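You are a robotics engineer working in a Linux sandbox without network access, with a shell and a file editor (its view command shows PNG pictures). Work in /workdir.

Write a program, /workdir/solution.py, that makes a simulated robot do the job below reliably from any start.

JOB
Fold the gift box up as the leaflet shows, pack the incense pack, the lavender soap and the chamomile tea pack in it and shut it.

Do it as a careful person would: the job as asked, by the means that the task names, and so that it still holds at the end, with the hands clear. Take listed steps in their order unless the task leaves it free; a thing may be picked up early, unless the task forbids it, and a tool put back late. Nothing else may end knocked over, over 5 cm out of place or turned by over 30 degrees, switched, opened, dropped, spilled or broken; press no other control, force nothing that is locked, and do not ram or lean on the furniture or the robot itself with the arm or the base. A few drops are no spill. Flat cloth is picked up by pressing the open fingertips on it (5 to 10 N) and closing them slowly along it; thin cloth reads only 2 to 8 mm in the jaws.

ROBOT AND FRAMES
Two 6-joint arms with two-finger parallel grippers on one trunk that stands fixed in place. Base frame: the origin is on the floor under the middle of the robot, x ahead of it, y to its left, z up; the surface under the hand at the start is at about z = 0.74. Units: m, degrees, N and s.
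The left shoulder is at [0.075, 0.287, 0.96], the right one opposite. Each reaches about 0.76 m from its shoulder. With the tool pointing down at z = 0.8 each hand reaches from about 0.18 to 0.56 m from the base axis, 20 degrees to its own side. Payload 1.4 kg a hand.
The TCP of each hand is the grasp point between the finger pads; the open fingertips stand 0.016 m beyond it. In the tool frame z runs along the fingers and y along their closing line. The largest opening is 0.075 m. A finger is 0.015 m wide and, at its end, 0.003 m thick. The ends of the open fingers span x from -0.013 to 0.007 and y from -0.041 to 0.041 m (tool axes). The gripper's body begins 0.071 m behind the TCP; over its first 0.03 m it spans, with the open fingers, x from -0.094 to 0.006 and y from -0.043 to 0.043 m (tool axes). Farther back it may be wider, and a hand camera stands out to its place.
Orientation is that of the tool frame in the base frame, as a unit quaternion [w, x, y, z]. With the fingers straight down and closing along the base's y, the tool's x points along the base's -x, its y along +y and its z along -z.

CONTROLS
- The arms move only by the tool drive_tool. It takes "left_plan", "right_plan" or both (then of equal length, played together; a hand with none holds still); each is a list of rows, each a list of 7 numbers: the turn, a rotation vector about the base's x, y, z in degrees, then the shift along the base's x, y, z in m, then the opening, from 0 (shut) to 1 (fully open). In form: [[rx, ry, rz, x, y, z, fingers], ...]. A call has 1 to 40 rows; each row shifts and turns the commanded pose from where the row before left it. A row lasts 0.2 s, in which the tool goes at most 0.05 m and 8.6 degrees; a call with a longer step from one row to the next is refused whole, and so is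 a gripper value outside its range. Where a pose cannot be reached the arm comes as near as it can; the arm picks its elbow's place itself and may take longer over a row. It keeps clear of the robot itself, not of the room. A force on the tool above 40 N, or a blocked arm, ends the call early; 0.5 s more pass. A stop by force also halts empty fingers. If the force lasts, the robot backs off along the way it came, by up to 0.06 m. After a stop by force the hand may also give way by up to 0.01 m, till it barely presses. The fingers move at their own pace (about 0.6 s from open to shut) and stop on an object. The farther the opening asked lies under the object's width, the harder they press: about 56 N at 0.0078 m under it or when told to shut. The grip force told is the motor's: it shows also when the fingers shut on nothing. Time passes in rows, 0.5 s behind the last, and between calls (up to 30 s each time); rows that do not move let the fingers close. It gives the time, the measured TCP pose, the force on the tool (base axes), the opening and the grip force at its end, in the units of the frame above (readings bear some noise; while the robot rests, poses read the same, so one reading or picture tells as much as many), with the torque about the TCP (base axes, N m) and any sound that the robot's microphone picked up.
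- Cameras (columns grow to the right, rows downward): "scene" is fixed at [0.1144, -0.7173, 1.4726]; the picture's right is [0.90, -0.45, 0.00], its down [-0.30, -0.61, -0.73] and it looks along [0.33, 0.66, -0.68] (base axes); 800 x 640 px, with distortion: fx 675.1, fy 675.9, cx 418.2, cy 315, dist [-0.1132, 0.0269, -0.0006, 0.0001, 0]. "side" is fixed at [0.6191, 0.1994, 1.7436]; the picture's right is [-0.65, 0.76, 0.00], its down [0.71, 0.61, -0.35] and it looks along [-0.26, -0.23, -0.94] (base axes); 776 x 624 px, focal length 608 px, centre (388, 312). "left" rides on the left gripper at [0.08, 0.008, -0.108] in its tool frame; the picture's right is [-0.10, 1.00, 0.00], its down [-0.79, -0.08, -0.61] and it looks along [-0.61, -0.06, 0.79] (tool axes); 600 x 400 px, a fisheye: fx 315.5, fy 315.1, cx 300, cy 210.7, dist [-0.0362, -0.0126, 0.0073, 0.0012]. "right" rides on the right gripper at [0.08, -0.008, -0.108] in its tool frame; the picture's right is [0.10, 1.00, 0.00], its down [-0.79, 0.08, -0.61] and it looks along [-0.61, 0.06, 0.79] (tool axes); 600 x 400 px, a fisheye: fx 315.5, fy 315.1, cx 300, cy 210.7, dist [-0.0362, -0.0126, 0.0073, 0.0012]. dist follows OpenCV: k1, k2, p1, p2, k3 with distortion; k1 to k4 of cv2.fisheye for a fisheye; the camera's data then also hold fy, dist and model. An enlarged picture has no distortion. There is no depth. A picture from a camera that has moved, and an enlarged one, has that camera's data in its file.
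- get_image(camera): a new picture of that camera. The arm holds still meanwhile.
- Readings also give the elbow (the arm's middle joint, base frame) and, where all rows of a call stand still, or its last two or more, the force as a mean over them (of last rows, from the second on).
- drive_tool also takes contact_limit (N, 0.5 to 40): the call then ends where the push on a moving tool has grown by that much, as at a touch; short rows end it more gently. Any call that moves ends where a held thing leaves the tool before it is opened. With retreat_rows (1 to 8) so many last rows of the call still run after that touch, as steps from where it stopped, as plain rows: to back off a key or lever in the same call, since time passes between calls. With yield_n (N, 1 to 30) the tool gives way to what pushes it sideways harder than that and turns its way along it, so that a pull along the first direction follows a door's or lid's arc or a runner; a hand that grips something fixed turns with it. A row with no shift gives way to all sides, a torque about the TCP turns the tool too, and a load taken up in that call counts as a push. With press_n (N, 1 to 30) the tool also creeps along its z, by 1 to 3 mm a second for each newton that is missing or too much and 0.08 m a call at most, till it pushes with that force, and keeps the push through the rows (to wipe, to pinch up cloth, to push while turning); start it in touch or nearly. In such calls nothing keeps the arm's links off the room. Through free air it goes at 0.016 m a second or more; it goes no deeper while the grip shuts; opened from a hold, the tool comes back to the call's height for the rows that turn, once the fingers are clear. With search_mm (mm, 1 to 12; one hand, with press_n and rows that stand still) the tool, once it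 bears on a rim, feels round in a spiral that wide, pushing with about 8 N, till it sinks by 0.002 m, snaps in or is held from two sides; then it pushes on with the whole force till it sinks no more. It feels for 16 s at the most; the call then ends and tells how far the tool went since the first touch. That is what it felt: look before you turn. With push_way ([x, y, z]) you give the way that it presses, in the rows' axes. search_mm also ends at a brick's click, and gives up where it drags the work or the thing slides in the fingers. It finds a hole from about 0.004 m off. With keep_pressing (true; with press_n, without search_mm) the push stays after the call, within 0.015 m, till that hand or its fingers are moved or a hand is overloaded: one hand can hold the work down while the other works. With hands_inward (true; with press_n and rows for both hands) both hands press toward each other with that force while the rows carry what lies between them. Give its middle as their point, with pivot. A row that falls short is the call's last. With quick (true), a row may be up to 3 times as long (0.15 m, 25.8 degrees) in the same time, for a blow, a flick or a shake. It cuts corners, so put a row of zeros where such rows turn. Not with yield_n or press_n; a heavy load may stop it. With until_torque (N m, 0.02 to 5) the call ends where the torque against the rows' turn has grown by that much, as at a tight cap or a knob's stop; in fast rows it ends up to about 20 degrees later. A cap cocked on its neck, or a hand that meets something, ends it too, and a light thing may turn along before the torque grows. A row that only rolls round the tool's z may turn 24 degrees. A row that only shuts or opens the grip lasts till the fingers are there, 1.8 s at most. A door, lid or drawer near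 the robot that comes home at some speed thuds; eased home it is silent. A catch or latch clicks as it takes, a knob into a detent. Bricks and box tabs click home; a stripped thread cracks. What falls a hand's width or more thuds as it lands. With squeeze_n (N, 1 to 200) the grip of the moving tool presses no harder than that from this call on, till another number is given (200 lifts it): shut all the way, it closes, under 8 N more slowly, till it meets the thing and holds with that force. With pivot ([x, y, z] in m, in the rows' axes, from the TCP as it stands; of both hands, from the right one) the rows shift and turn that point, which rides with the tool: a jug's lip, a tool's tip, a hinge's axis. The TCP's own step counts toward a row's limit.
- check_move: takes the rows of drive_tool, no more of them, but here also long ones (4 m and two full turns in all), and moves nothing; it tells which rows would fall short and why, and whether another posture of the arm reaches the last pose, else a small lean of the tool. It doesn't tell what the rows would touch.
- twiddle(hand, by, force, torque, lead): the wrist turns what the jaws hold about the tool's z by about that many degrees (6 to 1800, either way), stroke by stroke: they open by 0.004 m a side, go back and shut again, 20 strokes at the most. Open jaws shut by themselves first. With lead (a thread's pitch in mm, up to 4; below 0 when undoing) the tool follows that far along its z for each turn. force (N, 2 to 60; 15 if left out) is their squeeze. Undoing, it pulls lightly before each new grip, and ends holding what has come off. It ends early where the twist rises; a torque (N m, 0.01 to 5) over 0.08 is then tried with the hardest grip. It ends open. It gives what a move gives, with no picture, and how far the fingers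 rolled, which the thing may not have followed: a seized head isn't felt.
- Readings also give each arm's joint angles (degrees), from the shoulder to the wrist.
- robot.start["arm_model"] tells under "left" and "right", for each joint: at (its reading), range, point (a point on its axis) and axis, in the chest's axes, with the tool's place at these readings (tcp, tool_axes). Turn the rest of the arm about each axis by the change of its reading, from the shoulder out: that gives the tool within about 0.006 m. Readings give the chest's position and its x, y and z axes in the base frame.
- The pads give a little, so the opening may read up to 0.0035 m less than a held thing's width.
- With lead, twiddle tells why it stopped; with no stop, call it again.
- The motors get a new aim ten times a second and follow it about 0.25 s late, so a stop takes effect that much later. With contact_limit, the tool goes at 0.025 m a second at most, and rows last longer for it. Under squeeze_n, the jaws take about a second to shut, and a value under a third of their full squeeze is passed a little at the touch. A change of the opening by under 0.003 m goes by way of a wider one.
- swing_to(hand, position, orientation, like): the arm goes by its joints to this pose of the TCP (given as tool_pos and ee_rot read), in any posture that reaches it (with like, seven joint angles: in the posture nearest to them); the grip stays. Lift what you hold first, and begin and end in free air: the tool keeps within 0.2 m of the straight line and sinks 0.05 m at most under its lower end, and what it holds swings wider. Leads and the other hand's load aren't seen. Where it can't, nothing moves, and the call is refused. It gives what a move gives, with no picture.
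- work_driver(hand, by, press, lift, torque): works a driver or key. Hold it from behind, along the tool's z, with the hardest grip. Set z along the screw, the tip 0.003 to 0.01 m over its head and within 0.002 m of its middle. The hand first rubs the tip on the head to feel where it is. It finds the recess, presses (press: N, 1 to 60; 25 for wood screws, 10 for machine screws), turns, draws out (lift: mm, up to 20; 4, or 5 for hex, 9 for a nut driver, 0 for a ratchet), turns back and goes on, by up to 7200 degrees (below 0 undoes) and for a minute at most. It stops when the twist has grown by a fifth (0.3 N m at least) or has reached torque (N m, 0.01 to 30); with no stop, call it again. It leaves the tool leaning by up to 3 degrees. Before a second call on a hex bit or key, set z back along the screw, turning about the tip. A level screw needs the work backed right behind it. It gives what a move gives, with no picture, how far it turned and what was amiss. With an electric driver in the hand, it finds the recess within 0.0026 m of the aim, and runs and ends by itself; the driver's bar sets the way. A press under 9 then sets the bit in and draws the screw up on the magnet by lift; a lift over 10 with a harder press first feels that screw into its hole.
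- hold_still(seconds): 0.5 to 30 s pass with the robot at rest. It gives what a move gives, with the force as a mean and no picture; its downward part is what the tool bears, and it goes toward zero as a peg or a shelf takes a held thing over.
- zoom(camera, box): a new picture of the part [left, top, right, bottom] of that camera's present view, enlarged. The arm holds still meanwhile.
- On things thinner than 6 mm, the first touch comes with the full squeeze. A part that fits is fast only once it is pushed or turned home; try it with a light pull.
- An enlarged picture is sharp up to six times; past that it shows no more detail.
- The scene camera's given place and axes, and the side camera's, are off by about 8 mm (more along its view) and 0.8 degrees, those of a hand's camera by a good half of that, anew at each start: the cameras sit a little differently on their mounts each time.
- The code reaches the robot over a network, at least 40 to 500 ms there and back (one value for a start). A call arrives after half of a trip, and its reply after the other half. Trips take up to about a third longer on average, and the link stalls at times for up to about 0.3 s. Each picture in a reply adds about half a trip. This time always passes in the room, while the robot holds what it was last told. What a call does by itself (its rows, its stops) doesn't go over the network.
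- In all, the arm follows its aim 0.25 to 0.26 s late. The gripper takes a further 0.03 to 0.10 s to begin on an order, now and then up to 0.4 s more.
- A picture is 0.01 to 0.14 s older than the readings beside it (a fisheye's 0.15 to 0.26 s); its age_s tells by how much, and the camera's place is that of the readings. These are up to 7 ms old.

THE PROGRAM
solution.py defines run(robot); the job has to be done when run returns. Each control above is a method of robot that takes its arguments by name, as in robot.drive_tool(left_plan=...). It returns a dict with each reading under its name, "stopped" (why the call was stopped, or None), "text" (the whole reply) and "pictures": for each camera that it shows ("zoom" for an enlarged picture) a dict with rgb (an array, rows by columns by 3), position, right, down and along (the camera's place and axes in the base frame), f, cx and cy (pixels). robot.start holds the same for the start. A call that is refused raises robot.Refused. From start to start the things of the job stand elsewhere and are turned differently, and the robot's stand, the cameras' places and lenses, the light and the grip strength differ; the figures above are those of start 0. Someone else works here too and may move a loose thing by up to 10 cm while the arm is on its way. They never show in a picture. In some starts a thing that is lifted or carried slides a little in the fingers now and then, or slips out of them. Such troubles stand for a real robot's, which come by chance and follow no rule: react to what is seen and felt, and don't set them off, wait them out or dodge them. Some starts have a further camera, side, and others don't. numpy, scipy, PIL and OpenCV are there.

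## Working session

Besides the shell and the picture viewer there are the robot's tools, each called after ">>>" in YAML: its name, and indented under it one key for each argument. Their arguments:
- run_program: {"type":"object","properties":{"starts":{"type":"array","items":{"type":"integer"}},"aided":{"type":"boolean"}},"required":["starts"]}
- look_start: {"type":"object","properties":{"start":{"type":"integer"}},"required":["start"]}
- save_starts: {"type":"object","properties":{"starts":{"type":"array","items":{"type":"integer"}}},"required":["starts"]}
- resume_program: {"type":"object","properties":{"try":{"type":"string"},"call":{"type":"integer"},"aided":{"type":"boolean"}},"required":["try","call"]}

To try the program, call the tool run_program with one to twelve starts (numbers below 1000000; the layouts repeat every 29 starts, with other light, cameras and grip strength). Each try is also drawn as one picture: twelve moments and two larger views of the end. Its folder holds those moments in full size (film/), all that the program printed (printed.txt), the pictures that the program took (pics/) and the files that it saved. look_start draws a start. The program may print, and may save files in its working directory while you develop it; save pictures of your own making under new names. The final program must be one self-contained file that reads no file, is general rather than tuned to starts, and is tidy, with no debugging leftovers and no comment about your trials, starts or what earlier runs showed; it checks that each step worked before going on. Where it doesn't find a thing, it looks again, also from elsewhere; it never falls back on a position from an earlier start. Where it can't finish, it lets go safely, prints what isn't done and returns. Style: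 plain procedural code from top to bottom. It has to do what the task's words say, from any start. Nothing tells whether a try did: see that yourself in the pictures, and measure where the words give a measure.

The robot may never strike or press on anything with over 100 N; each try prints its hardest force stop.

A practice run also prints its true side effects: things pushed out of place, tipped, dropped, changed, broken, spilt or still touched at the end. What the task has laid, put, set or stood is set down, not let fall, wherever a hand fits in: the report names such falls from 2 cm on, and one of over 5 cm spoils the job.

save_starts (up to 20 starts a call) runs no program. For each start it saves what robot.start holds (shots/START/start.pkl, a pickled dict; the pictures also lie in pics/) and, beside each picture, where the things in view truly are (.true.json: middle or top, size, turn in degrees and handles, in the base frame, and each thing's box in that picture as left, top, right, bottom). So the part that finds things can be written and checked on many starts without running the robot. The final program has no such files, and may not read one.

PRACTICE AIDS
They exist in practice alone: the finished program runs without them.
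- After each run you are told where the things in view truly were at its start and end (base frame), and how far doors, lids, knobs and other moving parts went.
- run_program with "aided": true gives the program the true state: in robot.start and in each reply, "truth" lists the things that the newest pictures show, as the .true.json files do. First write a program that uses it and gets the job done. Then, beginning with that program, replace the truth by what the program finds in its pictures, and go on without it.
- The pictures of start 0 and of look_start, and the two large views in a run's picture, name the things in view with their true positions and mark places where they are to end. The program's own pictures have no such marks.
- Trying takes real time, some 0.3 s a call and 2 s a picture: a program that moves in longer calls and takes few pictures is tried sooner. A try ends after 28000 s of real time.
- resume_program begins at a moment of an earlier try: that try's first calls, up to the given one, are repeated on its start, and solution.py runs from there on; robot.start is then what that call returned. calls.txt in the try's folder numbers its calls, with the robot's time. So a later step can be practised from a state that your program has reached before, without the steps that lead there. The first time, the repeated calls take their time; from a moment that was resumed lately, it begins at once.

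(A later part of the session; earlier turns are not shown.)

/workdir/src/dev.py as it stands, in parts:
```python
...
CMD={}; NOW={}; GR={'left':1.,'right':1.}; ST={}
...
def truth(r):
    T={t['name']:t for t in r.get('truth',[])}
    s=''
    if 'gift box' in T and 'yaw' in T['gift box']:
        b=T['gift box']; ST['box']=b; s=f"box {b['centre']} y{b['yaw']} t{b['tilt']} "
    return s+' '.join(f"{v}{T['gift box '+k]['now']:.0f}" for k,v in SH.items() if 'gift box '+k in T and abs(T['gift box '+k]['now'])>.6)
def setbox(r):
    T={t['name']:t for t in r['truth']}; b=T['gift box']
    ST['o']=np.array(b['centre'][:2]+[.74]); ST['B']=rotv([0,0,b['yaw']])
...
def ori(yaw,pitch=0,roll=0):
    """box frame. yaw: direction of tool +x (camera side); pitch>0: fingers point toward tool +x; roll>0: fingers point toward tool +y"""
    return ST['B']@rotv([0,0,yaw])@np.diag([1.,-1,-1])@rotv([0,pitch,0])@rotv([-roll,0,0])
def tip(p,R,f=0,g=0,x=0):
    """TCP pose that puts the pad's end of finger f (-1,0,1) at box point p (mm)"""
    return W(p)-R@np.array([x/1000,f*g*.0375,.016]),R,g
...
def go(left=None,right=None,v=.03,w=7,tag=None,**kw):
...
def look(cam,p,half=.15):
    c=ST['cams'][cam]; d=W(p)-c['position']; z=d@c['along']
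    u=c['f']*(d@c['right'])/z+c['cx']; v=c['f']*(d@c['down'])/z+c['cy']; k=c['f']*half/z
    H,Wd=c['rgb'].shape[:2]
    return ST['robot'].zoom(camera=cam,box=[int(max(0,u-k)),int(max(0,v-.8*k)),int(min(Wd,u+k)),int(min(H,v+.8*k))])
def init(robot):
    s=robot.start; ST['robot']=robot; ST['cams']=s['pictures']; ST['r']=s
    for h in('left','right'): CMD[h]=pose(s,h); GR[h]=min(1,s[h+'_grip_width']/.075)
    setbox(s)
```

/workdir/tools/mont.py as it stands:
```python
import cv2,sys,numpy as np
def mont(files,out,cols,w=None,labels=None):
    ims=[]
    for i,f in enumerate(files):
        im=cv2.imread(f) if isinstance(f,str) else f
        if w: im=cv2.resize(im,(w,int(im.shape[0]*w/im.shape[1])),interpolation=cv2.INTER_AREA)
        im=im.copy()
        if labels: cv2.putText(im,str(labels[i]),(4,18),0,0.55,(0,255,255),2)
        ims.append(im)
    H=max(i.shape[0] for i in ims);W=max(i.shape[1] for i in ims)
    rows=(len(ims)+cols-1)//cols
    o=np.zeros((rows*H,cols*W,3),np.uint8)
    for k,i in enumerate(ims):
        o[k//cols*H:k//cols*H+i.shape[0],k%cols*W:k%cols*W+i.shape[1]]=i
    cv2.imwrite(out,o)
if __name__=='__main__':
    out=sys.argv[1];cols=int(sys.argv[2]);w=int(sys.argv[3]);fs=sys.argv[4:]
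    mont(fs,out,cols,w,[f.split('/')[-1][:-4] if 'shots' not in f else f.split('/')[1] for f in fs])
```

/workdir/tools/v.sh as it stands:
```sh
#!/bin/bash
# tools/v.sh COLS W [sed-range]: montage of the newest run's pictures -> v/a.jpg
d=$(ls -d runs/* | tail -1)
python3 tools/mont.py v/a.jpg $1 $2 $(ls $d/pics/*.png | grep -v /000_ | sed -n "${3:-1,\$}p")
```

>>> run_program:
  starts: [8]
  aided: true

```text
start 8: the program ran to its end; ended at 81 s after 42 calls; force stops 0; side effects: none; picture: runs/008_start8/film.png
truly, at the start (base frame, m): gift box middle [0.466, -0.063, 0.741], turned 0.0 degrees; incense pack middle [0.674, -0.307, 0.75], turned -110.0 degrees; gift box inside top [0.466, -0.062, 0.743], turned 0.0 degrees; lavender soap middle [0.602, 0.245, 0.75], turned -53.0 degrees; chamomile tea pack middle [0.407, 0.349, 0.75], turned 97.0 degrees; gift box left lid wing middle [0.361, 0.146, 0.741], turned to 0.0 degrees (shut 90.0, open 0.0); gift box left back ear middle [0.35, 0.042, 0.741], turned to 0.0 degrees (shut 90.0, open 0.0); gift box left front ear middle [0.35, -0.171, 0.741], turned to -0.0 degrees (shut 90.0, open 0.0); gift box left side middle [0.35, -0.063, 0.741], turned to 0.0 degrees (shut 90.0, open 0.0); gift box lid middle [0.466, 0.143, 0.741], turned to 0.0 degrees (shut 90.0, open 0.0); gift box back wall middle [0.466, 0.042, 0.741], turned to -0.0 degrees (shut 90.0, open 0.0); gift box lid flap middle [0.466, 0.239, 0.741], turned to 0.0 degrees (shut 90.0, open 0.0); gift box front wall middle [0.465, -0.169, 0.741], turned to -0.0 degrees (shut 90.0, open 0.0); gift box wall top middle [0.465, -0.196, 0.741], turned to -0.0 degrees (shut 90.0, open 0.0); gift box inner wall middle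 [0.465, -0.223, 0.741], turned to 0.0 degrees (shut 90.0, open 0.0); gift box right lid wing middle [0.571, 0.146, 0.741], turned to 0.0 degrees (shut 90.0, open 0.0)
truly, at the end (base frame, m): gift box middle [0.466, -0.063, 0.742], turned 0.0 degrees; incense pack middle [0.674, -0.307, 0.75], turned -110.0 degrees; gift box inside top [0.466, -0.061, 0.743], turned 0.0 degrees; lavender soap middle [0.602, 0.245, 0.75], turned -53.0 degrees; chamomile tea pack middle [0.407, 0.349, 0.75], turned 97.0 degrees; gift box left side middle [0.35, -0.063, 0.741], turned to -0.0 degrees (shut 90.0, open 0.0); gift box left front ear middle [0.35, -0.17, 0.742], turned to 0.0 degrees (shut 90.0, open 0.0); gift box left back ear middle [0.351, 0.042, 0.742], turned to 0.0 degrees (shut 90.0, open 0.0); gift box front wall middle [0.466, -0.169, 0.742], turned to 0.0 degrees (shut 90.0, open 0.0); gift box back wall middle [0.466, 0.043, 0.742], turned to -0.0 degrees (shut 90.0, open 0.0); gift box wall top middle [0.466, -0.196, 0.742], turned to 0.0 degrees (shut 90.0, open 0.0); gift box inner wall middle [0.466, -0.223, 0.742], turned to 0.0 degrees (shut 90.0, open 0.0); gift box lid middle [0.466, 0.143, 0.741], turned to 0.0 degrees (shut 90.0, open 0.0); gift box left lid wing middle [0.361, 0.146, 0.742], turned to -0.0 degrees (shut 90.0, open 0.0); gift box right back ear middle [0.582, 0.042, 0.742], turned to 0.0 degrees (shut 90.0, open 0.0); gift box right side middle [0.582, -0.063, 0.741], turned to -0.0 degrees (shut 90.0, open 0.0)
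truly, parts that move: gift box left lid wing turns from 90 (shut) to 0 (open) degrees: 0 at the start, 0 to 0 on the way, -0 at the end; gift box left back ear turns from 90 (shut) to 0 (open) degrees: 0 at the start, 0 to 0 on the way, 0 at the end; gift box left front ear turns from 90 (shut) to 0 (open) degrees: -0 at the start, -0 to -0 on the way, 0 at the end; gift box left side turns from 90 (shut) to 0 (open) degrees: 0 at the start, 0 to 0 on the way, -0 at the end; gift box lid turns from 90 (shut) to 0 (open) degrees: 0 at the start, 0 to 0 on the way, 0 at the end; gift box back wall turns from 90 (shut) to 0 (open) degrees: -0 at the start, -0 to -0 on the way, -0 at the end; gift box lid flap turns from 90 (shut) to 0 (open) degrees: 0 at the start, 0 to 0 on the way, 0 at the end; gift box front wall turns from 90 (shut) to 0 (open) degrees: -0 at the start, -0 to -0 on the way, 0 at the end
F[-4.6 -0.5  5.8] w0 | box [0.466, -0.063, 0.741] y0.0 t0  
in-139   r e[-9.4  0.9  5. ] a1 F[-7.3 -0.1  8.1] w0 | box [0.466, -0.063, 0.741] y0.0 t0  
in-134   r e[-13.9   1.2   5.2] a2 F[-8.3 -0.2  9.1] w0 | box [0.466, -0.063, 0.741] y0.0 t0  
in-130   r e[-17.5   1.    5.1] a3 F[-10.1   1.4  10.8] w0 | box [0.466, -0.063, 0.741] y0.0 t0  
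up1      r e[-18.4   0.6   1.3] a3 F[-7.5  1.2  8.1] w0 | box [0.466, -0.063, 0.741] y0.0 t0  
up4      r e[-4.3 -0.9  1.3] a1 F[-2.1 -1.9  1.5] w0 | box [0.466, -0.063, 0.742] y0.0 t0  
up7      r e[-3.8 -0.4 -1.2] a1 F[-0.8  0.   0.7] w0 | box [0.466, -0.063, 0.742] y0.0 t0  
up10     r e[-1.4  0.1 -3.2] a1 F[-0.7 -0.9 -0.6] w0 | box [0.466, -0.063, 0.742] y0.0 t0  
up14     r e[-1.9 -0.2 -4.2] a1 F[-0.9  0.8 -1.3] w0 | box [0.466, -0.063, 0.742] y0.0 t0  
up18     r e[-1.5 -0.7 -4.5] a1 F[-0.3  0.7 -0.4] w0 | box [0.466, -0.063, 0.742] y0.0 t0  
arc30    r e[-1.5 -0.9 -1.8] a0 F[-1.2 -0.1  1. ] w0 | box [0.466, -0.063, 0.742] y0.0 t0  
arc45    r e[-1.  -1.4 -3.3] a0 F[-0.8  1.  -0.8] w0 | box [0.466, -0.063, 0.742] y0.0 t0  
arc60    r e[-0.7 -0.2 -2.8] a0 F[-0.3  0.8 -1.6] w0 | box [0.466, -0.063, 0.742] y0.0 t0  
arc75    r e[-1.2 -1.3 -1.8] a0 F[ 0.  -0.2 -2.1] w0 | box [0.466, -0.063, 0.742] y0.0 t0  
arc90    r e[-0.1  0.4  1.1] a0 F[-1.1 -0.6 -0.2] w0 | box [0.466, -0.063, 0.742] y0.0 t0  
back     r e[ 1.  -0.6 -1.8] a1 F[ 1.1  0.8 -0.4] w0 | box [0.466, -0.063, 0.742] y0.0 t0  
arc90    r e[-0.3  0.3  3.3] a0 F[-0.7 -1.9 -1.7] w0 | box [0.466, -0.063, 0.742] y0.0 t0  
back     r e[ 0.2 -1.3 -0.1] a1 F[ 1.3  0.1 -0.2] w0 | box [0.466, -0.063, 0.742] y0.0 t0  
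arc105   r e[-1.3  1.5  0.7] a0 F[-0.7 -0.7 -0.4] w0 | box [0.466, -0.063, 0.742] y0.0 t0  
back     r e[ 0.8  0.4 -0.3] a1 F[ 0.  -0.2  0.9] w0 | box [0.466, -0.063, 0.742] y0.0 t0  
arc120   r e[-0.  -0.6  2.4] a0 F[-0.6 -0.6  0.1] w0 | box [0.466, -0.063, 0.742] y0.0 t0  
back     r e[ 0.6  0.5 -3.3] a1 F[ 1.4  1.1 -1. ] w0 | box [0.466, -0.063, 0.742] y0.0 t0  
arc135   r e[-0.1  0.3  1.2] a0 F[-0.5 -0.9  0.6] w0 | box [0.466, -0.063, 0.742] y0.0 t0  
back     r e[-0.6 -0.9 -1.1] a1 F[ 0.7  1.2 -0.1] w0 | box [0.466, -0.063, 0.742] y0.0 t0  
arc150   r e[-1.2  0.8  1.7] a0 F[-1.3 -1.2 -0.6] w0 | box [0.466, -0.063, 0.742] y0.0 t0  
back     r e[-0.7 -1.  -1.7] a1 F[ 0.8  1.6 -0.7] w0 | box [0.466, -0.063, 0.742] y0.0 t0  
back     r e[-1.  -0.5 -2.2] a1 F[ 1.7  0.7 -1.1] w0 | box [0.466, -0.063, 0.742] y0.0 t0  
box [0.466, -0.063, 0.742] y0.0 t0
```

```bash
cd /workdir; head -6 runs/008_start8/printed.txt;  tools/v.sh 4 500 1,4
```

```text
STOPPED None ['left (row 9: joint 4 at its end (1 is at the shoulder); short by 0.022 m and 7.0 degrees)']
hold     l e[0. 0. 0.] a0 F[-7.1  6.5 -4.8] w8 r e[-0.1  0.8  1.7] a1 F[-0.4 -0.3 -0.2] w75 | box [0.466, -0.063, 0.741] y0.0 t0  
above    r e[0.1 1.7 2.1] a0 F[ 0.2 -0.2  0.7] w0 | box [0.466, -0.063, 0.741] y0.0 t0  
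down     r e[0.3 1.7 5.5] a0 F[ 0.2 -0.8  4.3] w0 | box [0.466, -0.063, 0.741] y0.0 t0  
in-144   r e[-4.9  1.   5.1] a0 F[-4.6 -0.5  5.8] w0 | box [0.466, -0.063, 0.741] y0.0 t0  
in-139   r e[-9.4  0.9  5. ] a1 F[-7.3 -0.1  8.1] w0 | box [0.466, -0.063, 0.741] y0.0 t0  
```

View /workdir/v/a.jpg

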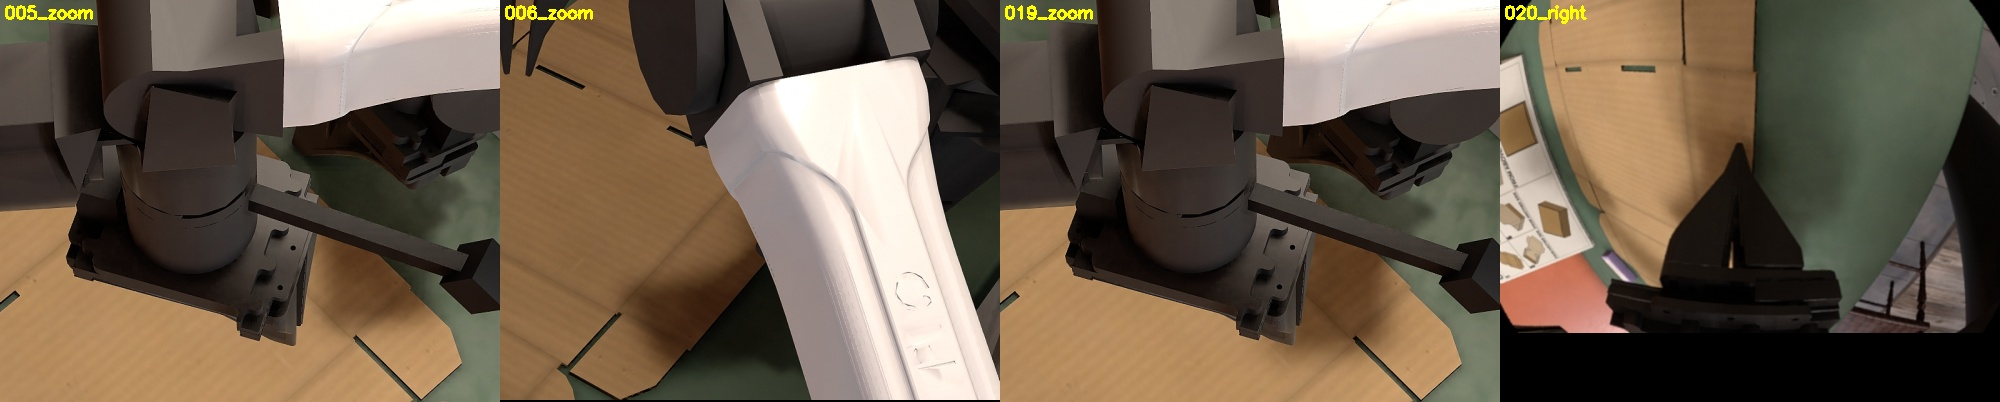

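```bash
cd /workdir; cat > src/e2.py <<'E'
def arc(a,r,off=0):
    c,s=np.cos(np.radians(a)),np.sin(np.radians(a))
    return [-91.6-r*c-off*s,-30,1.5+r*s-off*c]
def run(robot):
    init(robot)
    Rl=ori(135,-25)
    go(left=[tip([0,45,100],Rl),tip([0,45,15],Rl),tip([0,45,-20],Rl),2],right=[tip([-150,-120,130],ori(200),g=1)],tag='hold')
    Rr=ori(270,0,-25)
    f=1
    go(right=[tip([-160,-30,60],Rr,f,.0),tip([-160,-30,10],Rr,f,.0),2],tag='above')
    go(right=[tip([-152,-30,3],Rr,f,.0),2],v=.005,tag='down')
    robot.get_image(camera='right')
    for x,z in((-147,2),(-143,1),(-139,0),(-135,0),(-130,0)):
        go(right=[tip([x,-30,z],Rr,f,.0),1],v=.005,tag=f'in{x}')
    robot.zoom(camera='right',box=[200,100,400,240])
    for a in(5,10,15,20,30,45,60,75,90):
        go(right=[tip(arc(a,37),Rr,f,.0),1],v=.005,tag=f'arc{a}')
        if a in(15,45): robot.zoom(camera='right',box=[200,100,400,240])
    go(right=[tip([-135,-30,25],Rr,f,.0),1],v=.01,tag=f'back')
    for a in(105,120,135):
        go(right=[tip(arc(90,30,3),Rr,f,.0),tip(arc(a,30,3),Rr,f,.0),1],v=.01,tag=f'arc{a}')
        go(right=[tip(arc(90,30,3),Rr,f,.0),tip([-135,-30,25],Rr,f,.0),1],v=.01,tag=f'back')
    r=robot.hold_still(seconds=20); print(truth(r))
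    look('side',[-100,-30,0]); 
E
cat src/kin.py src/dev.py src/e2.py > solution.py
```

```text
(no output)
```

>>> run_program:
  starts: [8]
  aided: true

```text
start 8: the program ran to its end; ended at 60 s after 30 calls; force stops 0; side effects: gift box is still touched; picture: runs/009_start8/film.png
truly, at the start (base frame, m): gift box middle [0.466, -0.063, 0.741], turned 0.0 degrees; incense pack middle [0.674, -0.307, 0.75], turned -110.0 degrees; gift box inside top [0.466, -0.062, 0.743], turned 0.0 degrees; lavender soap middle [0.602, 0.245, 0.75], turned -53.0 degrees; chamomile tea pack middle [0.407, 0.349, 0.75], turned 97.0 degrees; gift box left lid wing middle [0.361, 0.146, 0.741], turned to 0.0 degrees (shut 90.0, open 0.0); gift box left back ear middle [0.35, 0.042, 0.741], turned to 0.0 degrees (shut 90.0, open 0.0); gift box left front ear middle [0.35, -0.171, 0.741], turned to -0.0 degrees (shut 90.0, open 0.0); gift box left side middle [0.35, -0.063, 0.741], turned to 0.0 degrees (shut 90.0, open 0.0); gift box lid middle [0.466, 0.143, 0.741], turned to 0.0 degrees (shut 90.0, open 0.0); gift box back wall middle [0.466, 0.042, 0.741], turned to -0.0 degrees (shut 90.0, open 0.0); gift box lid flap middle [0.466, 0.239, 0.741], turned to 0.0 degrees (shut 90.0, open 0.0); gift box front wall middle [0.465, -0.169, 0.741], turned to -0.0 degrees (shut 90.0, open 0.0); gift box wall top middle [0.465, -0.196, 0.741], turned to -0.0 degrees (shut 90.0, open 0.0); gift box inner wall middle [0.465, -0.223, 0.741], turned to 0.0 degrees (shut 90.0, open 0.0); gift box right lid wing middle [0.571, 0.146, 0.741], turned to 0.0 degrees (shut 90.0, open 0.0)
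truly, at the end (base frame, m): gift box middle [0.471, -0.067, 0.741], turned 0.0 degrees; incense pack middle [0.674, -0.307, 0.75], turned -110.0 degrees; gift box inside top [0.471, -0.065, 0.743], turned 0.0 degrees; lavender soap middle [0.602, 0.245, 0.75], turned -53.0 degrees; chamomile tea pack middle [0.407, 0.349, 0.75], turned 97.0 degrees; gift box back wall middle [0.471, 0.039, 0.741], turned to 0.0 degrees (shut 90.0, open 0.0); gift box left side middle [0.355, -0.067, 0.742], turned to 0.1 degrees (shut 90.0, open 0.0); gift box left front ear middle [0.355, -0.175, 0.742], turned to -0.0 degrees (shut 90.0, open 0.0); gift box right back ear middle [0.586, 0.038, 0.742], turned to 0.1 degrees (shut 90.0, open 0.0); gift box left back ear middle [0.355, 0.038, 0.742], turned to 0.1 degrees (shut 90.0, open 0.0); gift box right side middle [0.586, -0.067, 0.742], turned to 0.1 degrees (shut 90.0, open 0.0); gift box front wall middle [0.471, -0.173, 0.742], turned to 0.1 degrees (shut 90.0, open 0.0); gift box lid middle [0.47, 0.139, 0.742], turned to -0.0 degrees (shut 90.0, open 0.0); gift box wall top middle [0.471, -0.2, 0.742], turned to -0.0 degrees (shut 90.0, open 0.0); gift box inner wall middle [0.471, -0.227, 0.742], turned to -0.0 degrees (shut 90.0, open 0.0); gift box right lid wing middle [0.576, 0.143, 0.742], turned to 0.0 degrees (shut 90.0, open 0.0)
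truly, parts that move: gift box left lid wing turns from 90 (shut) to 0 (open) degrees: 0 at the start, 0 to 0 on the way, -0 at the end; gift box left back ear turns from 90 (shut) to 0 (open) degrees: 0 at the start, 0 to 0.1 on the way, 0.1 at the end; gift box left front ear turns from 90 (shut) to 0 (open) degrees: -0 at the start, -0 to -0 on the way, -0 at the end; gift box left side turns from 90 (shut) to 0 (open) degrees: 0 at the start, 0 to 0.1 on the way, 0.1 at the end; gift box lid turns from 90 (shut) to 0 (open) degrees: 0 at the start, -0.1 to 0 on the way, -0 at the end; gift box back wall turns from 90 (shut) to 0 (open) degrees: -0 at the start, -0 to 0.1 on the way, 0 at the end; gift box lid flap turns from 90 (shut) to 0 (open) degrees: 0 at the start, 0 to 0 on the way, 0 at the end; gift box front wall turns from 90 (shut) to 0 (open) degrees: -0 at the start, -0 to 0.1 on the way, 0.1 at the end
own     r e[-0.4 -0.4  2.3] a0 F[ 0.1 -0.3  1.2] w0 | box [0.468, -0.065, 0.741] y0.0 t0  
in-147   r e[-0.5 -0.8  1.6] a0 F[-0.6  0.3  0.6] w0 | box [0.468, -0.065, 0.741] y0.0 t0  
in-143   r e[ 0.7 -0.1  1.4] a0 F[-1.8 -0.6  1.2] w0 | box [0.468, -0.065, 0.741] y0.0 t0  
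in-139   r e[-0.4  0.1  2.7] a0 F[-1.  -1.   1.9] w0 | box [0.468, -0.065, 0.741] y0.0 t0  
in-135   r e[-1.   0.4  2.4] a0 F[-1.5 -1.1  0.7] w0 | box [0.468, -0.065, 0.741] y0.0 t0  
in-130   r e[-5.5  0.2  2.2] a1 F[-5.  -0.2  4. ] w0 | box [0.468, -0.065, 0.741] y0.0 t0  
arc5     r e[-4.  -1.6 -1.8] a1 F[-2.6 -0.4 -0.9] w0 | box [0.47, -0.066, 0.741] y0.0 t0  
arc10    r e[-2.4 -1.5 -2.4] a1 F[-0.8 -0.3 -3.5] w0 | box [0.47, -0.066, 0.741] y0.0 t0  
arc15    r e[-1.4 -0.7 -2.1] a0 F[-0.9  0.9 -1.2] w0 | box [0.47, -0.066, 0.741] y0.0 t0  
arc20    r e[-1.4 -0.3 -3.6] a0 F[ 0.3  0.4 -1.3] w0 | box [0.47, -0.066, 0.741] y0.0 t0  
arc30    r e[-1.4 -0.4 -3.3] a0 F[-0.5 -0.1 -1.4] w0 | box [0.47, -0.066, 0.741] y0.0 t0  
arc45    r e[-0.7 -1.2 -3.1] a0 F[-0.3  0.  -0.6] w0 | box [0.47, -0.066, 0.741] y0.0 t0  
arc60    r e[-0.  -1.4 -2.7] a0 F[-0.8  0.5 -1.8] w0 | box [0.47, -0.067, 0.741] y0.0 t0  
arc75    r e[ 0.6  0.9 -0.7] a0 F[-1.1 -0.6  1.4] w0 | box [0.47, -0.067, 0.741] y0.0 t0  
STOPPED None ['right(row 2: the arm would meet the other arm; short by 0.005 m and 0.0 degrees)']
arc90    r e[0. 0. 0.] a0 F[-1.7 -1.  -0.1] w0 | box [0.47, -0.067, 0.741] y0.0 t0  
back     r e[-1.3 -1.  -3.2] a1 F[0.9 1.5 0.1] w0 | box [0.47, -0.067, 0.741] y0.0 t0  
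STOPPED None ['right(row 5: the arm would meet the other arm; short by 0.003 m and 0.0 degrees)']
arc105   r e[0. 0. 0.] a0 F[-1.8 -1.5  0.4] w0 | box [0.47, -0.067, 0.741] y0.0 t0  
back     r e[-2.2 -0.4 -3.7] a1 F[ 0.5  0.4 -0.1] w0 | box [0.47, -0.067, 0.741] y0.0 t0  
STOPPED None ['right(row 6: the arm would meet the other arm; short by 0.007 m and 0.0 degrees)']
arc120   r e[0. 0. 0.] a0 F[-1.  -0.9  1.5] w0 | box [0.47, -0.067, 0.741] y0.0 t0  
back     r e[-2.4  0.4 -3.9] a1 F[ 0.5  0.5 -0.7] w0 | box [0.47, -0.067, 0.741] y0.0 t0  
STOPPED None ['right(row 6: the arm would meet the other arm; short by 0.007 m and 0.0 degrees)']
arc135   r e[0. 0. 0.] a0 F[-0.3  0.2  0.7] w0 | box [0.47, -0.067, 0.741] y0.0 t0  
STOPPED None ['right(row 1: the arm would meet the other arm; short by 0.004 m and 0.0 degrees)']
back     r e[0. 0. 0.] a0 F[-0.7 -1.1  0.2] w0 | box [0.47, -0.067, 0.741] y0.0 t0  
box [0.471, -0.067, 0.741] y0.0 t0
```

```bash
cd /workdir; head -4 $(ls -d runs/* | tail -1)/printed.txt;  tools/v.sh 3 600
```

```text
hold     l e[ 4.8 -3.4 30.2] a1 F[-2.1  2.3 11.2] w0 r e[-0.2  1.   1.8] a1 F[-0.1  0.3  0.3] w75 | box [0.468, -0.065, 0.741] y0.0 t0  
above    r e[0.4 1.3 1.7] a0 F[-0.1  1.   0.1] w0 | box [0.468, -0.065, 0.741] y0.0 t0  
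down     r e[-0.4 -0.4  2.3] a0 F[ 0.1 -0.3  1.2] w0 | box [0.468, -0.065, 0.741] y0.0 t0  
in-147   r e[-0.5 -0.8  1.6] a0 F[-0.6  0.3  0.6] w0 | box [0.468, -0.065, 0.741] y0.0 t0  
```

View /workdir/v/a.jpg

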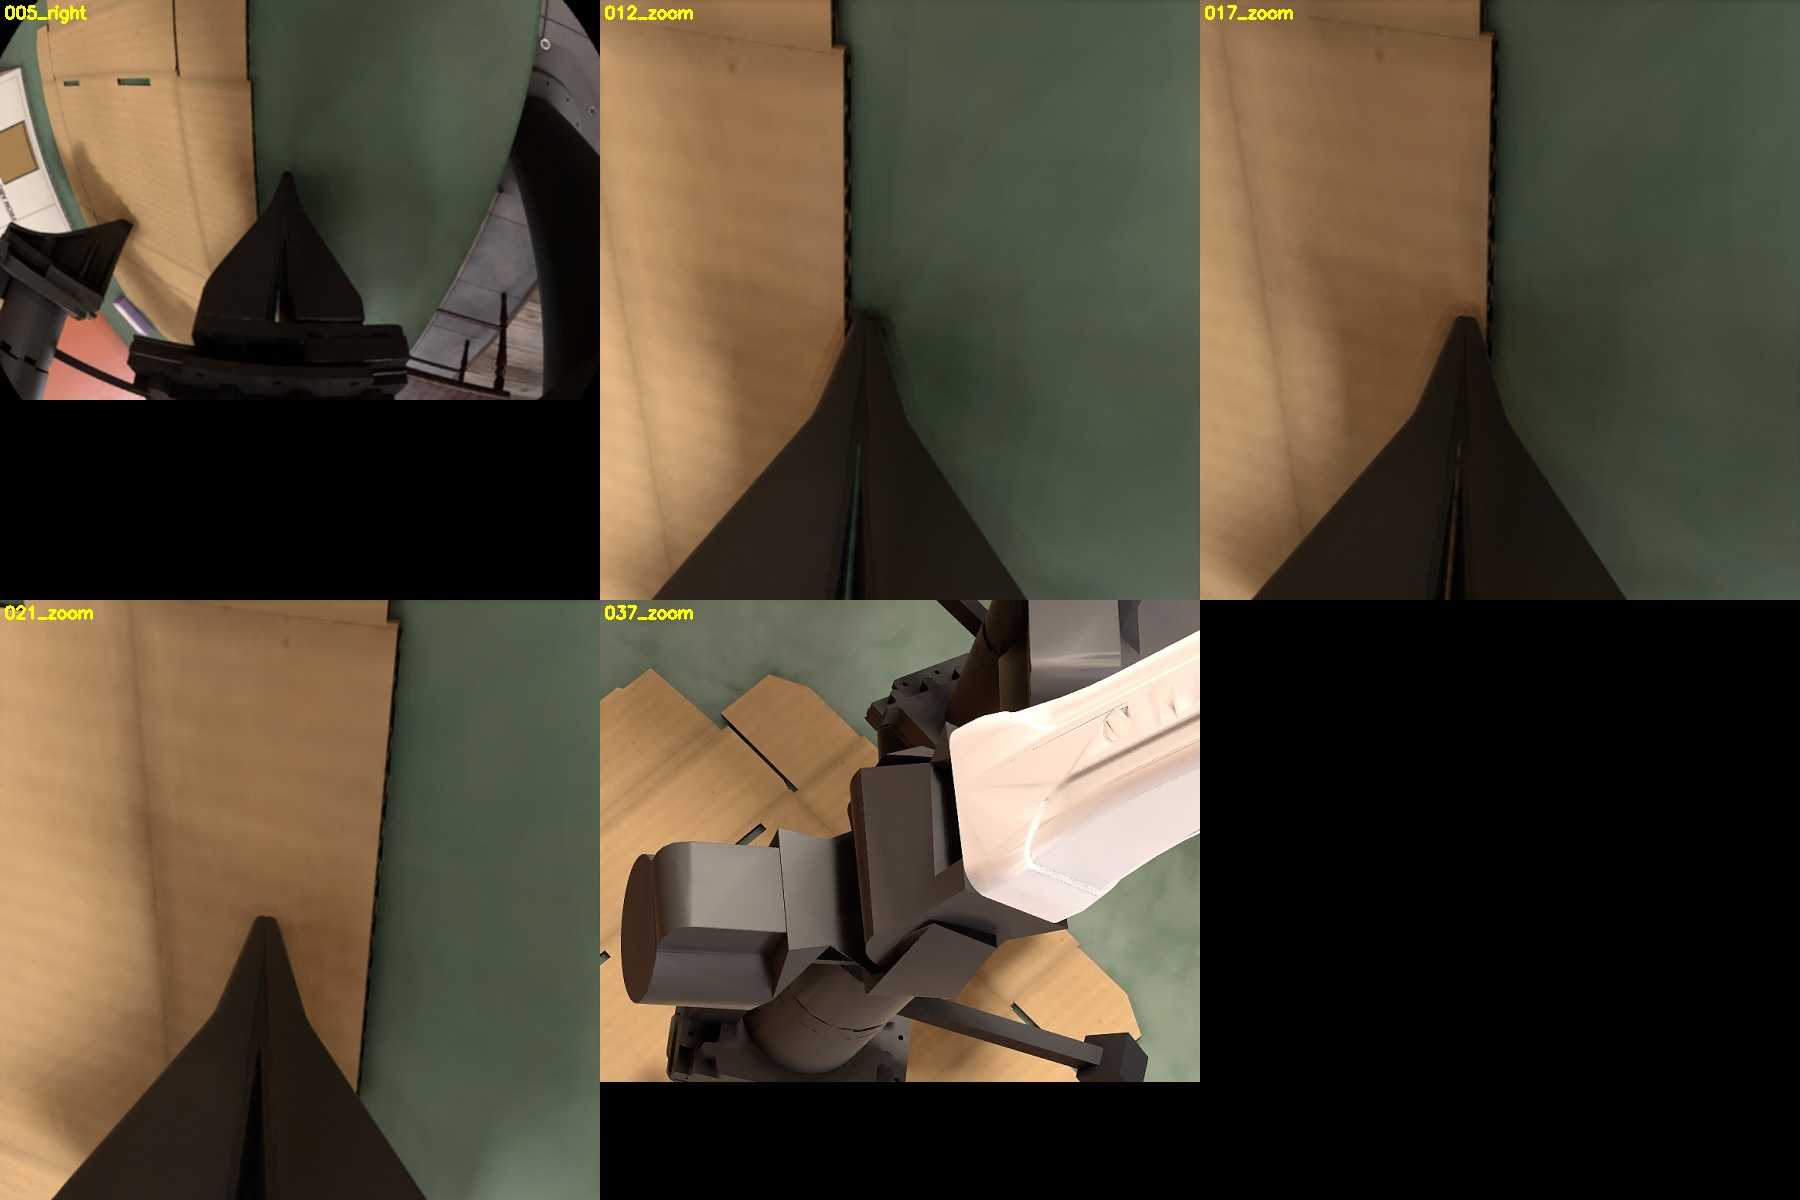

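```bash
cd /workdir; sed -n 9,12p runs/009_start8/calls.txt; python3 - <<'E'
s=open('/workdir/src/dev.py').read()
s=s.replace("    setbox(s)\n","""    if 'pictures' not in s or 'scene' not in s['pictures']:
        ST['cams']={}
        for c in('scene','side'):
            try: ST['cams'].update(robot.get_image(camera=c)['pictures'])
            except robot.Refused: pass
    setbox(s)
""")
open('/workdir/src/dev.py','w').write(s)
E
cat > src/e2.py <<'E'
def arc(a,r,off=0):
    c,s=np.cos(np.radians(a)),np.sin(np.radians(a))
    return [-81.6-r*c-off*s,-30,2.5+r*s-off*c]
def run(robot):
    init(robot); print(list(robot.start))
    ST['o']=np.array([.466,-.063,.74])
    Rr=ori(270,0,-25); f=1
    CMD['right']=tip([-130,-30,0],Rr)[:2]
    for x,z in((-125,1),(-120,1),(-115,1)):
        go(right=[tip([x,-30,z],Rr,f,.0),1],v=.005,tag=f'in{x}')
    robot.zoom(camera='right',box=[200,100,400,240])
    for a in(5,10,15,20,30,40,50,60,75):
        go(right=[tip(arc(a,33),Rr,f,.0),1],v=.005,tag=f'arc{a}')
        if a in(15,40): robot.zoom(camera='right',box=[200,100,400,240])
    go(right=[tip([-135,-30,25],Rr,f,.0),1],v=.01,tag=f'back')
    r=robot.hold_still(seconds=20); print(truth(r))
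E
cat src/kin.py src/dev.py src/e2.py > solution.py
```

```text
9 15.6 s drive_tool
10 15.8 s zoom
11 16.9 s drive_tool
12 18.1 s drive_tool
```

>>> resume_program:
  try: "runs/009_start8"
  call: 10
  aided: true

```text
start 8: the program ran to its end; ended at 54 s after 19 calls; force stops 0; side effects: gift box is still touched; picture: runs/010_start8/film.png
truly, at the start (base frame, m): gift box middle [0.466, -0.063, 0.741], turned 0.0 degrees; incense pack middle [0.674, -0.307, 0.75], turned -110.0 degrees; gift box inside top [0.466, -0.062, 0.743], turned 0.0 degrees; lavender soap middle [0.602, 0.245, 0.75], turned -53.0 degrees; chamomile tea pack middle [0.407, 0.349, 0.75], turned 97.0 degrees; gift box left lid wing middle [0.361, 0.146, 0.741], turned to 0.0 degrees (shut 90.0, open 0.0); gift box left back ear middle [0.35, 0.042, 0.741], turned to 0.0 degrees (shut 90.0, open 0.0); gift box left front ear middle [0.35, -0.171, 0.741], turned to -0.0 degrees (shut 90.0, open 0.0); gift box left side middle [0.35, -0.063, 0.741], turned to 0.0 degrees (shut 90.0, open 0.0); gift box lid middle [0.466, 0.143, 0.741], turned to 0.0 degrees (shut 90.0, open 0.0); gift box back wall middle [0.466, 0.042, 0.741], turned to -0.0 degrees (shut 90.0, open 0.0); gift box lid flap middle [0.466, 0.239, 0.741], turned to 0.0 degrees (shut 90.0, open 0.0); gift box front wall middle [0.465, -0.169, 0.741], turned to -0.0 degrees (shut 90.0, open 0.0); gift box wall top middle [0.465, -0.196, 0.741], turned to -0.0 degrees (shut 90.0, open 0.0); gift box inner wall middle [0.465, -0.223, 0.741], turned to 0.0 degrees (shut 90.0, open 0.0); gift box right lid wing middle [0.571, 0.146, 0.741], turned to 0.0 degrees (shut 90.0, open 0.0)
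truly, at the end (base frame, m): gift box middle [0.478, -0.07, 0.741], turned 2.0 degrees; incense pack middle [0.674, -0.307, 0.75], turned -110.0 degrees; gift box inside top [0.478, -0.069, 0.743], turned 2.0 degrees; lavender soap middle [0.602, 0.245, 0.75], turned -53.0 degrees; chamomile tea pack middle [0.407, 0.349, 0.75], turned 97.0 degrees; gift box back wall middle [0.475, 0.035, 0.741], turned to 0.0 degrees (shut 90.0, open 0.0); gift box left side middle [0.362, -0.074, 0.741], turned to 0.0 degrees (shut 90.0, open 0.0); gift box left front ear middle [0.365, -0.181, 0.742], turned to -0.0 degrees (shut 90.0, open 0.0); gift box right back ear middle [0.59, 0.038, 0.742], turned to 0.1 degrees (shut 90.0, open 0.0); gift box left back ear middle [0.359, 0.031, 0.742], turned to 0.1 degrees (shut 90.0, open 0.0); gift box right side middle [0.593, -0.067, 0.742], turned to 0.1 degrees (shut 90.0, open 0.0); gift box lid middle [0.472, 0.136, 0.741], turned to -0.0 degrees (shut 90.0, open 0.0); gift box front wall middle [0.481, -0.176, 0.742], turned to 0.0 degrees (shut 90.0, open 0.0); gift box right lid wing middle [0.577, 0.142, 0.742], turned to 0.0 degrees (shut 90.0, open 0.0); gift box left lid wing middle [0.366, 0.136, 0.742], turned to 0.0 degrees (shut 90.0, open 0.0); gift box wall top middle [0.482, -0.204, 0.742], turned to -0.0 degrees (shut 90.0, open 0.0)
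truly, parts that move: gift box left lid wing turns from 90 (shut) to 0 (open) degrees: 0 at the start, 0 to 0 on the way, 0 at the end; gift box left back ear turns from 90 (shut) to 0 (open) degrees: 0 at the start, 0 to 0.1 on the way, 0.1 at the end; gift box left front ear turns from 90 (shut) to 0 (open) degrees: -0 at the start, -0 to -0 on the way, -0 at the end; gift box left side turns from 90 (shut) to 0 (open) degrees: 0 at the start, 0 to 0.1 on the way, 0 at the end; gift box lid turns from 90 (shut) to 0 (open) degrees: 0 at the start, -0.1 to 0 on the way, -0 at the end; gift box back wall turns from 90 (shut) to 0 (open) degrees: -0 at the start, -0 to 0.1 on the way, 0 at the end; gift box lid flap turns from 90 (shut) to 0 (open) degrees: 0 at the start, 0 to 0 on the way, 0 at the end; gift box front wall turns from 90 (shut) to 0 (open) degrees: -0 at the start, -0 to 0.1 on the way, 0 at the end
['stopped', 'text', 'time_s', 'left_tool_pos', 'left_ee_rot', 'left_force', 'left_ft_torque', 'left_grip_width', 'left_gripper_force', 'left_joint angles', 'left_elbow', 'right_tool_pos', 'right_ee_rot', 'right_force', 'right_ft_torque', 'right_grip_width', 'right_gripper_force', 'right_joint angles', 'right_elbow', 'chest position', 'chest axes', '2.75 times; it has an f, cx and cy of its own', 'truth', 'pictures', 'arm_model']
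in-125   r e[-7.3 -2.   1.2] a1 F[-2.6 -1.6  2.9] w0 | box [0.47, -0.066, 0.741] y0.0 t0  
in-120   r e[-11.8  -2.1   1.2] a2 F[-5.4 -0.4  5.3] w0 | box [0.47, -0.066, 0.741] y0.0 t0  
in-115   r e[-16.   -2.3   1.1] a3 F[-6.8  0.4  6.9] w0 | box [0.47, -0.067, 0.741] y0.0 t0  
arc5     r e[-16.4  -2.4  -3.2] a3 F[-5.6  0.8  4.7] w0 | box [0.47, -0.067, 0.741] y0.0 t0  
arc10    r e[-11.3  -4.4  -5.2] a3 F[-2.8 -0.9  1. ] w0 | box [0.476, -0.069, 0.741] y1.0 t0  
arc15    r e[-7.  -3.8 -5.5] a2 F[-0.1  1.7 -1. ] w0 | box [0.478, -0.07, 0.741] y2.0 t0  
arc20    r e[-3.5 -1.1 -5. ] a1 F[-0.9  0.8 -0.8] w0 | box [0.478, -0.07, 0.741] y2.0 t0  
arc30    r e[-1.9  0.9 -3.8] a1 F[-0.7 -0.1 -0.7] w0 | box [0.478, -0.07, 0.741] y2.0 t0  
arc40    r e[-2.3  0.4 -2.8] a1 F[-0.6  0.6 -2.3] w0 | box [0.478, -0.07, 0.741] y2.0 t0  
arc50    r e[-1.8 -0.2 -2.8] a1 F[ 0.2  0.4 -1. ] w0 | box [0.478, -0.07, 0.741] y2.0 t0  
arc60    r e[-0.   0.1 -2. ] a0 F[-0.1 -0.8 -1.1] w0 | box [0.478, -0.07, 0.741] y2.0 t0  
STOPPED None ['right(row 2: the arm would meet the other arm; short by 0.004 m and 0.0 degrees)']
arc75    r e[0. 0. 0.] a0 F[-1.1 -0.5 -0.7] w0 | box [0.478, -0.07, 0.741] y2.0 t0  
back     r e[ 1.3 -0.6  0.8] a0 F[ 0.4 -1.5  1.9] w0 | box [0.478, -0.07, 0.741] y2.0 t0  
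box [0.478, -0.07, 0.741] y2.0 t0
```

```bash
cd /workdir; cat > src/e2.py <<'E'
def run(robot):
    init(robot)
    R=ori(270,0,-4)
    go(left=[tip([-150,350,200],ori(180),g=1)],right=[tip([-150,-120,130],ori(200),g=1)],tag='hold')
    # finger -1 is the inner (far) one
    xi=-72
    go(right=[tip([xi,-20,60],R,-1,1),tip([xi,-20,12],R,-1,1),2],tag='above')
    go(right=[tip([xi,-20,-14],R,-1,1),2],v=.005,tag='down')
    robot.zoom(camera='right',box=[150,80,450,260])
    p=CMD['right'][0]
    r=go(right=[(p,R,0),5],tag='squeeze',squeeze_n=8)
    robot.zoom(camera='right',box=[150,80,450,260])
    for a in(0,-5,-10,-15,-20,-25,-30,-40):
        R=ori(270,0,-4-a); w=r['right_grip_width']/.075
        r=go(right=[(tip([xi-3,-20,-18],R,-1,w)[0],R,0),2],v=.01,w=3,tag=f'rot{a}')
        if a in(-10,-30): robot.zoom(camera='right',box=[150,80,450,260])
    go(right=[(CMD['right'][0],R,1),3],tag='open')
    go(right=[(CMD['right'][0]+[0,0,.05],R,1),3],tag='up')
E
cat src/kin.py src/dev.py src/e2.py > solution.py
```

```text
(no output)
```

>>> run_program:
  starts: [8]
  aided: true

```text
start 8: the program ran to its end; ended at 32 s after 18 calls; force stops 0; side effects: gift box left side is still touched; picture: runs/011_start8/film.png
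truly, at the start (base frame, m): gift box middle [0.466, -0.063, 0.741], turned 0.0 degrees; incense pack middle [0.674, -0.307, 0.75], turned -110.0 degrees; gift box inside top [0.466, -0.062, 0.743], turned 0.0 degrees; lavender soap middle [0.602, 0.245, 0.75], turned -53.0 degrees; chamomile tea pack middle [0.407, 0.349, 0.75], turned 97.0 degrees; gift box left lid wing middle [0.361, 0.146, 0.741], turned to 0.0 degrees (shut 90.0, open 0.0); gift box left back ear middle [0.35, 0.042, 0.741], turned to 0.0 degrees (shut 90.0, open 0.0); gift box left front ear middle [0.35, -0.171, 0.741], turned to -0.0 degrees (shut 90.0, open 0.0); gift box left side middle [0.35, -0.063, 0.741], turned to 0.0 degrees (shut 90.0, open 0.0); gift box lid middle [0.466, 0.143, 0.741], turned to 0.0 degrees (shut 90.0, open 0.0); gift box back wall middle [0.466, 0.042, 0.741], turned to -0.0 degrees (shut 90.0, open 0.0); gift box lid flap middle [0.466, 0.239, 0.741], turned to 0.0 degrees (shut 90.0, open 0.0); gift box front wall middle [0.465, -0.169, 0.741], turned to -0.0 degrees (shut 90.0, open 0.0); gift box wall top middle [0.465, -0.196, 0.741], turned to -0.0 degrees (shut 90.0, open 0.0); gift box inner wall middle [0.465, -0.223, 0.741], turned to 0.0 degrees (shut 90.0, open 0.0); gift box right lid wing middle [0.571, 0.146, 0.741], turned to 0.0 degrees (shut 90.0, open 0.0)
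truly, at the end (base frame, m): gift box middle [0.5, -0.059, 0.742], turned 0.0 degrees; incense pack middle [0.674, -0.307, 0.75], turned -110.0 degrees; gift box inside top [0.5, -0.057, 0.743], turned 0.0 degrees; lavender soap middle [0.609, 0.252, 0.75], turned -55.0 degrees; chamomile tea pack middle [0.407, 0.349, 0.75], turned 97.0 degrees; gift box left side middle [0.385, -0.058, 0.741], turned to 0.0 degrees (shut 90.0, open 0.0); gift box left front ear middle [0.384, -0.165, 0.742], turned to 0.2 degrees (shut 90.0, open 0.0); gift box left back ear middle [0.386, 0.048, 0.742], turned to 0.7 degrees (shut 90.0, open 0.0); gift box front wall middle [0.499, -0.164, 0.742], turned to 0.1 degrees (shut 90.0, open 0.0); gift box wall top middle [0.499, -0.192, 0.742], turned to -0.0 degrees (shut 90.0, open 0.0); gift box back wall middle [0.501, 0.047, 0.742], turned to 0.0 degrees (shut 90.0, open 0.0); gift box inner wall middle [0.499, -0.219, 0.742], turned to -0.0 degrees (shut 90.0, open 0.0); gift box left lid wing middle [0.396, 0.152, 0.742], turned to 0.2 degrees (shut 90.0, open 0.0); gift box right side middle [0.616, -0.06, 0.742], turned to 0.0 degrees (shut 90.0, open 0.0); gift box right front ear middle [0.615, -0.167, 0.742], turned to 0.1 degrees (shut 90.0, open 0.0); gift box lid middle [0.502, 0.148, 0.742], turned to -0.0 degrees (shut 90.0, open 0.0)
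truly, parts that move: gift box left lid wing turns from 90 (shut) to 0 (open) degrees: 0 at the start, 0 to 0.2 on the way, 0.2 at the end; gift box left back ear turns from 90 (shut) to 0 (open) degrees: 0 at the start, 0 to 0.7 on the way, 0.7 at the end; gift box left front ear turns from 90 (shut) to 0 (open) degrees: -0 at the start, -0 to 0.2 on the way, 0.2 at the end; gift box left side turns from 90 (shut) to 0 (open) degrees: 0 at the start, 0 to 7.3 on the way, 0 at the end; gift box lid turns from 90 (shut) to 0 (open) degrees: 0 at the start, 0 to 0 on the way, -0 at the end; gift box back wall turns from 90 (shut) to 0 (open) degrees: -0 at the start, -0 to -0 on the way, 0 at the end; gift box lid flap turns from 90 (shut) to 0 (open) degrees: 0 at the start, 0 to 0 on the way, 0 at the end; gift box front wall turns from 90 (shut) to 0 (open) degrees: -0 at the start, -0 to 0.1 on the way, 0.1 at the end
hold     l e[-0.3  3.3  1. ] a0 F[1.1 0.5 0.4] w75 r e[-0.5 -0.6 -2.1] a0 F[-3.2 -1.9 -0.9] w75 | box [0.466, -0.063, 0.741] y0.0 t0  
above    r e[2.6 0.4 1.7] a1 F[-0.8  0.2  0.7] w75 | box [0.466, -0.063, 0.741] y0.0 t0  
down     r e[ 0.8  0.5 20.6] a0 F[-2.1 -2.6 10.6] w75 | box [0.466, -0.063, 0.741] y0.0 t0  
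squeeze  r e[-6.7  0.1 18.7] a1 F[-3.3 -0.1 11.9] w44 | box [0.463, -0.064, 0.741] y-1.0 t0  
rot0     r e[-12.4  -0.2  21.6] a2 F[-5.4  0.3 13.7] w43 | box [0.469, -0.064, 0.742] y0.0 t0  
rot-5    r e[-0.7 -0.5 20.8] a1 F[-3.2 -0.7  9.6] w42 | box [0.484, -0.066, 0.741] y-1.0 t0 LS3 
rot-10   r e[-0.8 -0.5 21.3] a1 F[-3.5 -0.8  9.7] w42 | box [0.484, -0.066, 0.741] y-1.0 t0 LS7 
rot-15   r e[ 3.8  0.6 19.5] a1 F[-4.8 -3.5  9. ] w25 | box [0.482, -0.066, 0.742] y-1.0 t0  
rot-20   r e[ 2.   1.7 19.1] a1 F[3.1 3.1 4.6] w0 | box [0.478, -0.066, 0.741] y-2.0 t0  
rot-25   r e[-7.8  0.2 22.3] a2 F[-2.8 -0.9  7.2] w0 | box [0.478, -0.066, 0.741] y-2.0 t0  
rot-30   r e[-8.4  0.  22.5] a2 F[-2.2 -1.   5.3] w0 | box [0.478, -0.066, 0.741] y-2.0 t0  
rot-40   r e[-10.6  -0.8  24.3] a5 F[-0.3  0.   7.4] w0 | box [0.478, -0.066, 0.741] y-2.0 t0  
open     r e[-17.5   8.2  42. ] a6 F[-11.7  -3.9  14. ] w73 | box [0.5, -0.059, 0.742] y0.0 t0 LB1 
STOPPED None ['right(row 1: joint 4 at its end (1 is at the shoulder); short by 0.009 m and 0.0 degrees)']
up       r e[0. 0. 0.] a0 F[-1.2  2.8  7.2] w74 | box [0.5, -0.059, 0.742] y0.0 t0 LB1
```

```bash
cd /workdir; tools/v.sh 2 600
```

```text
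(no output)
```

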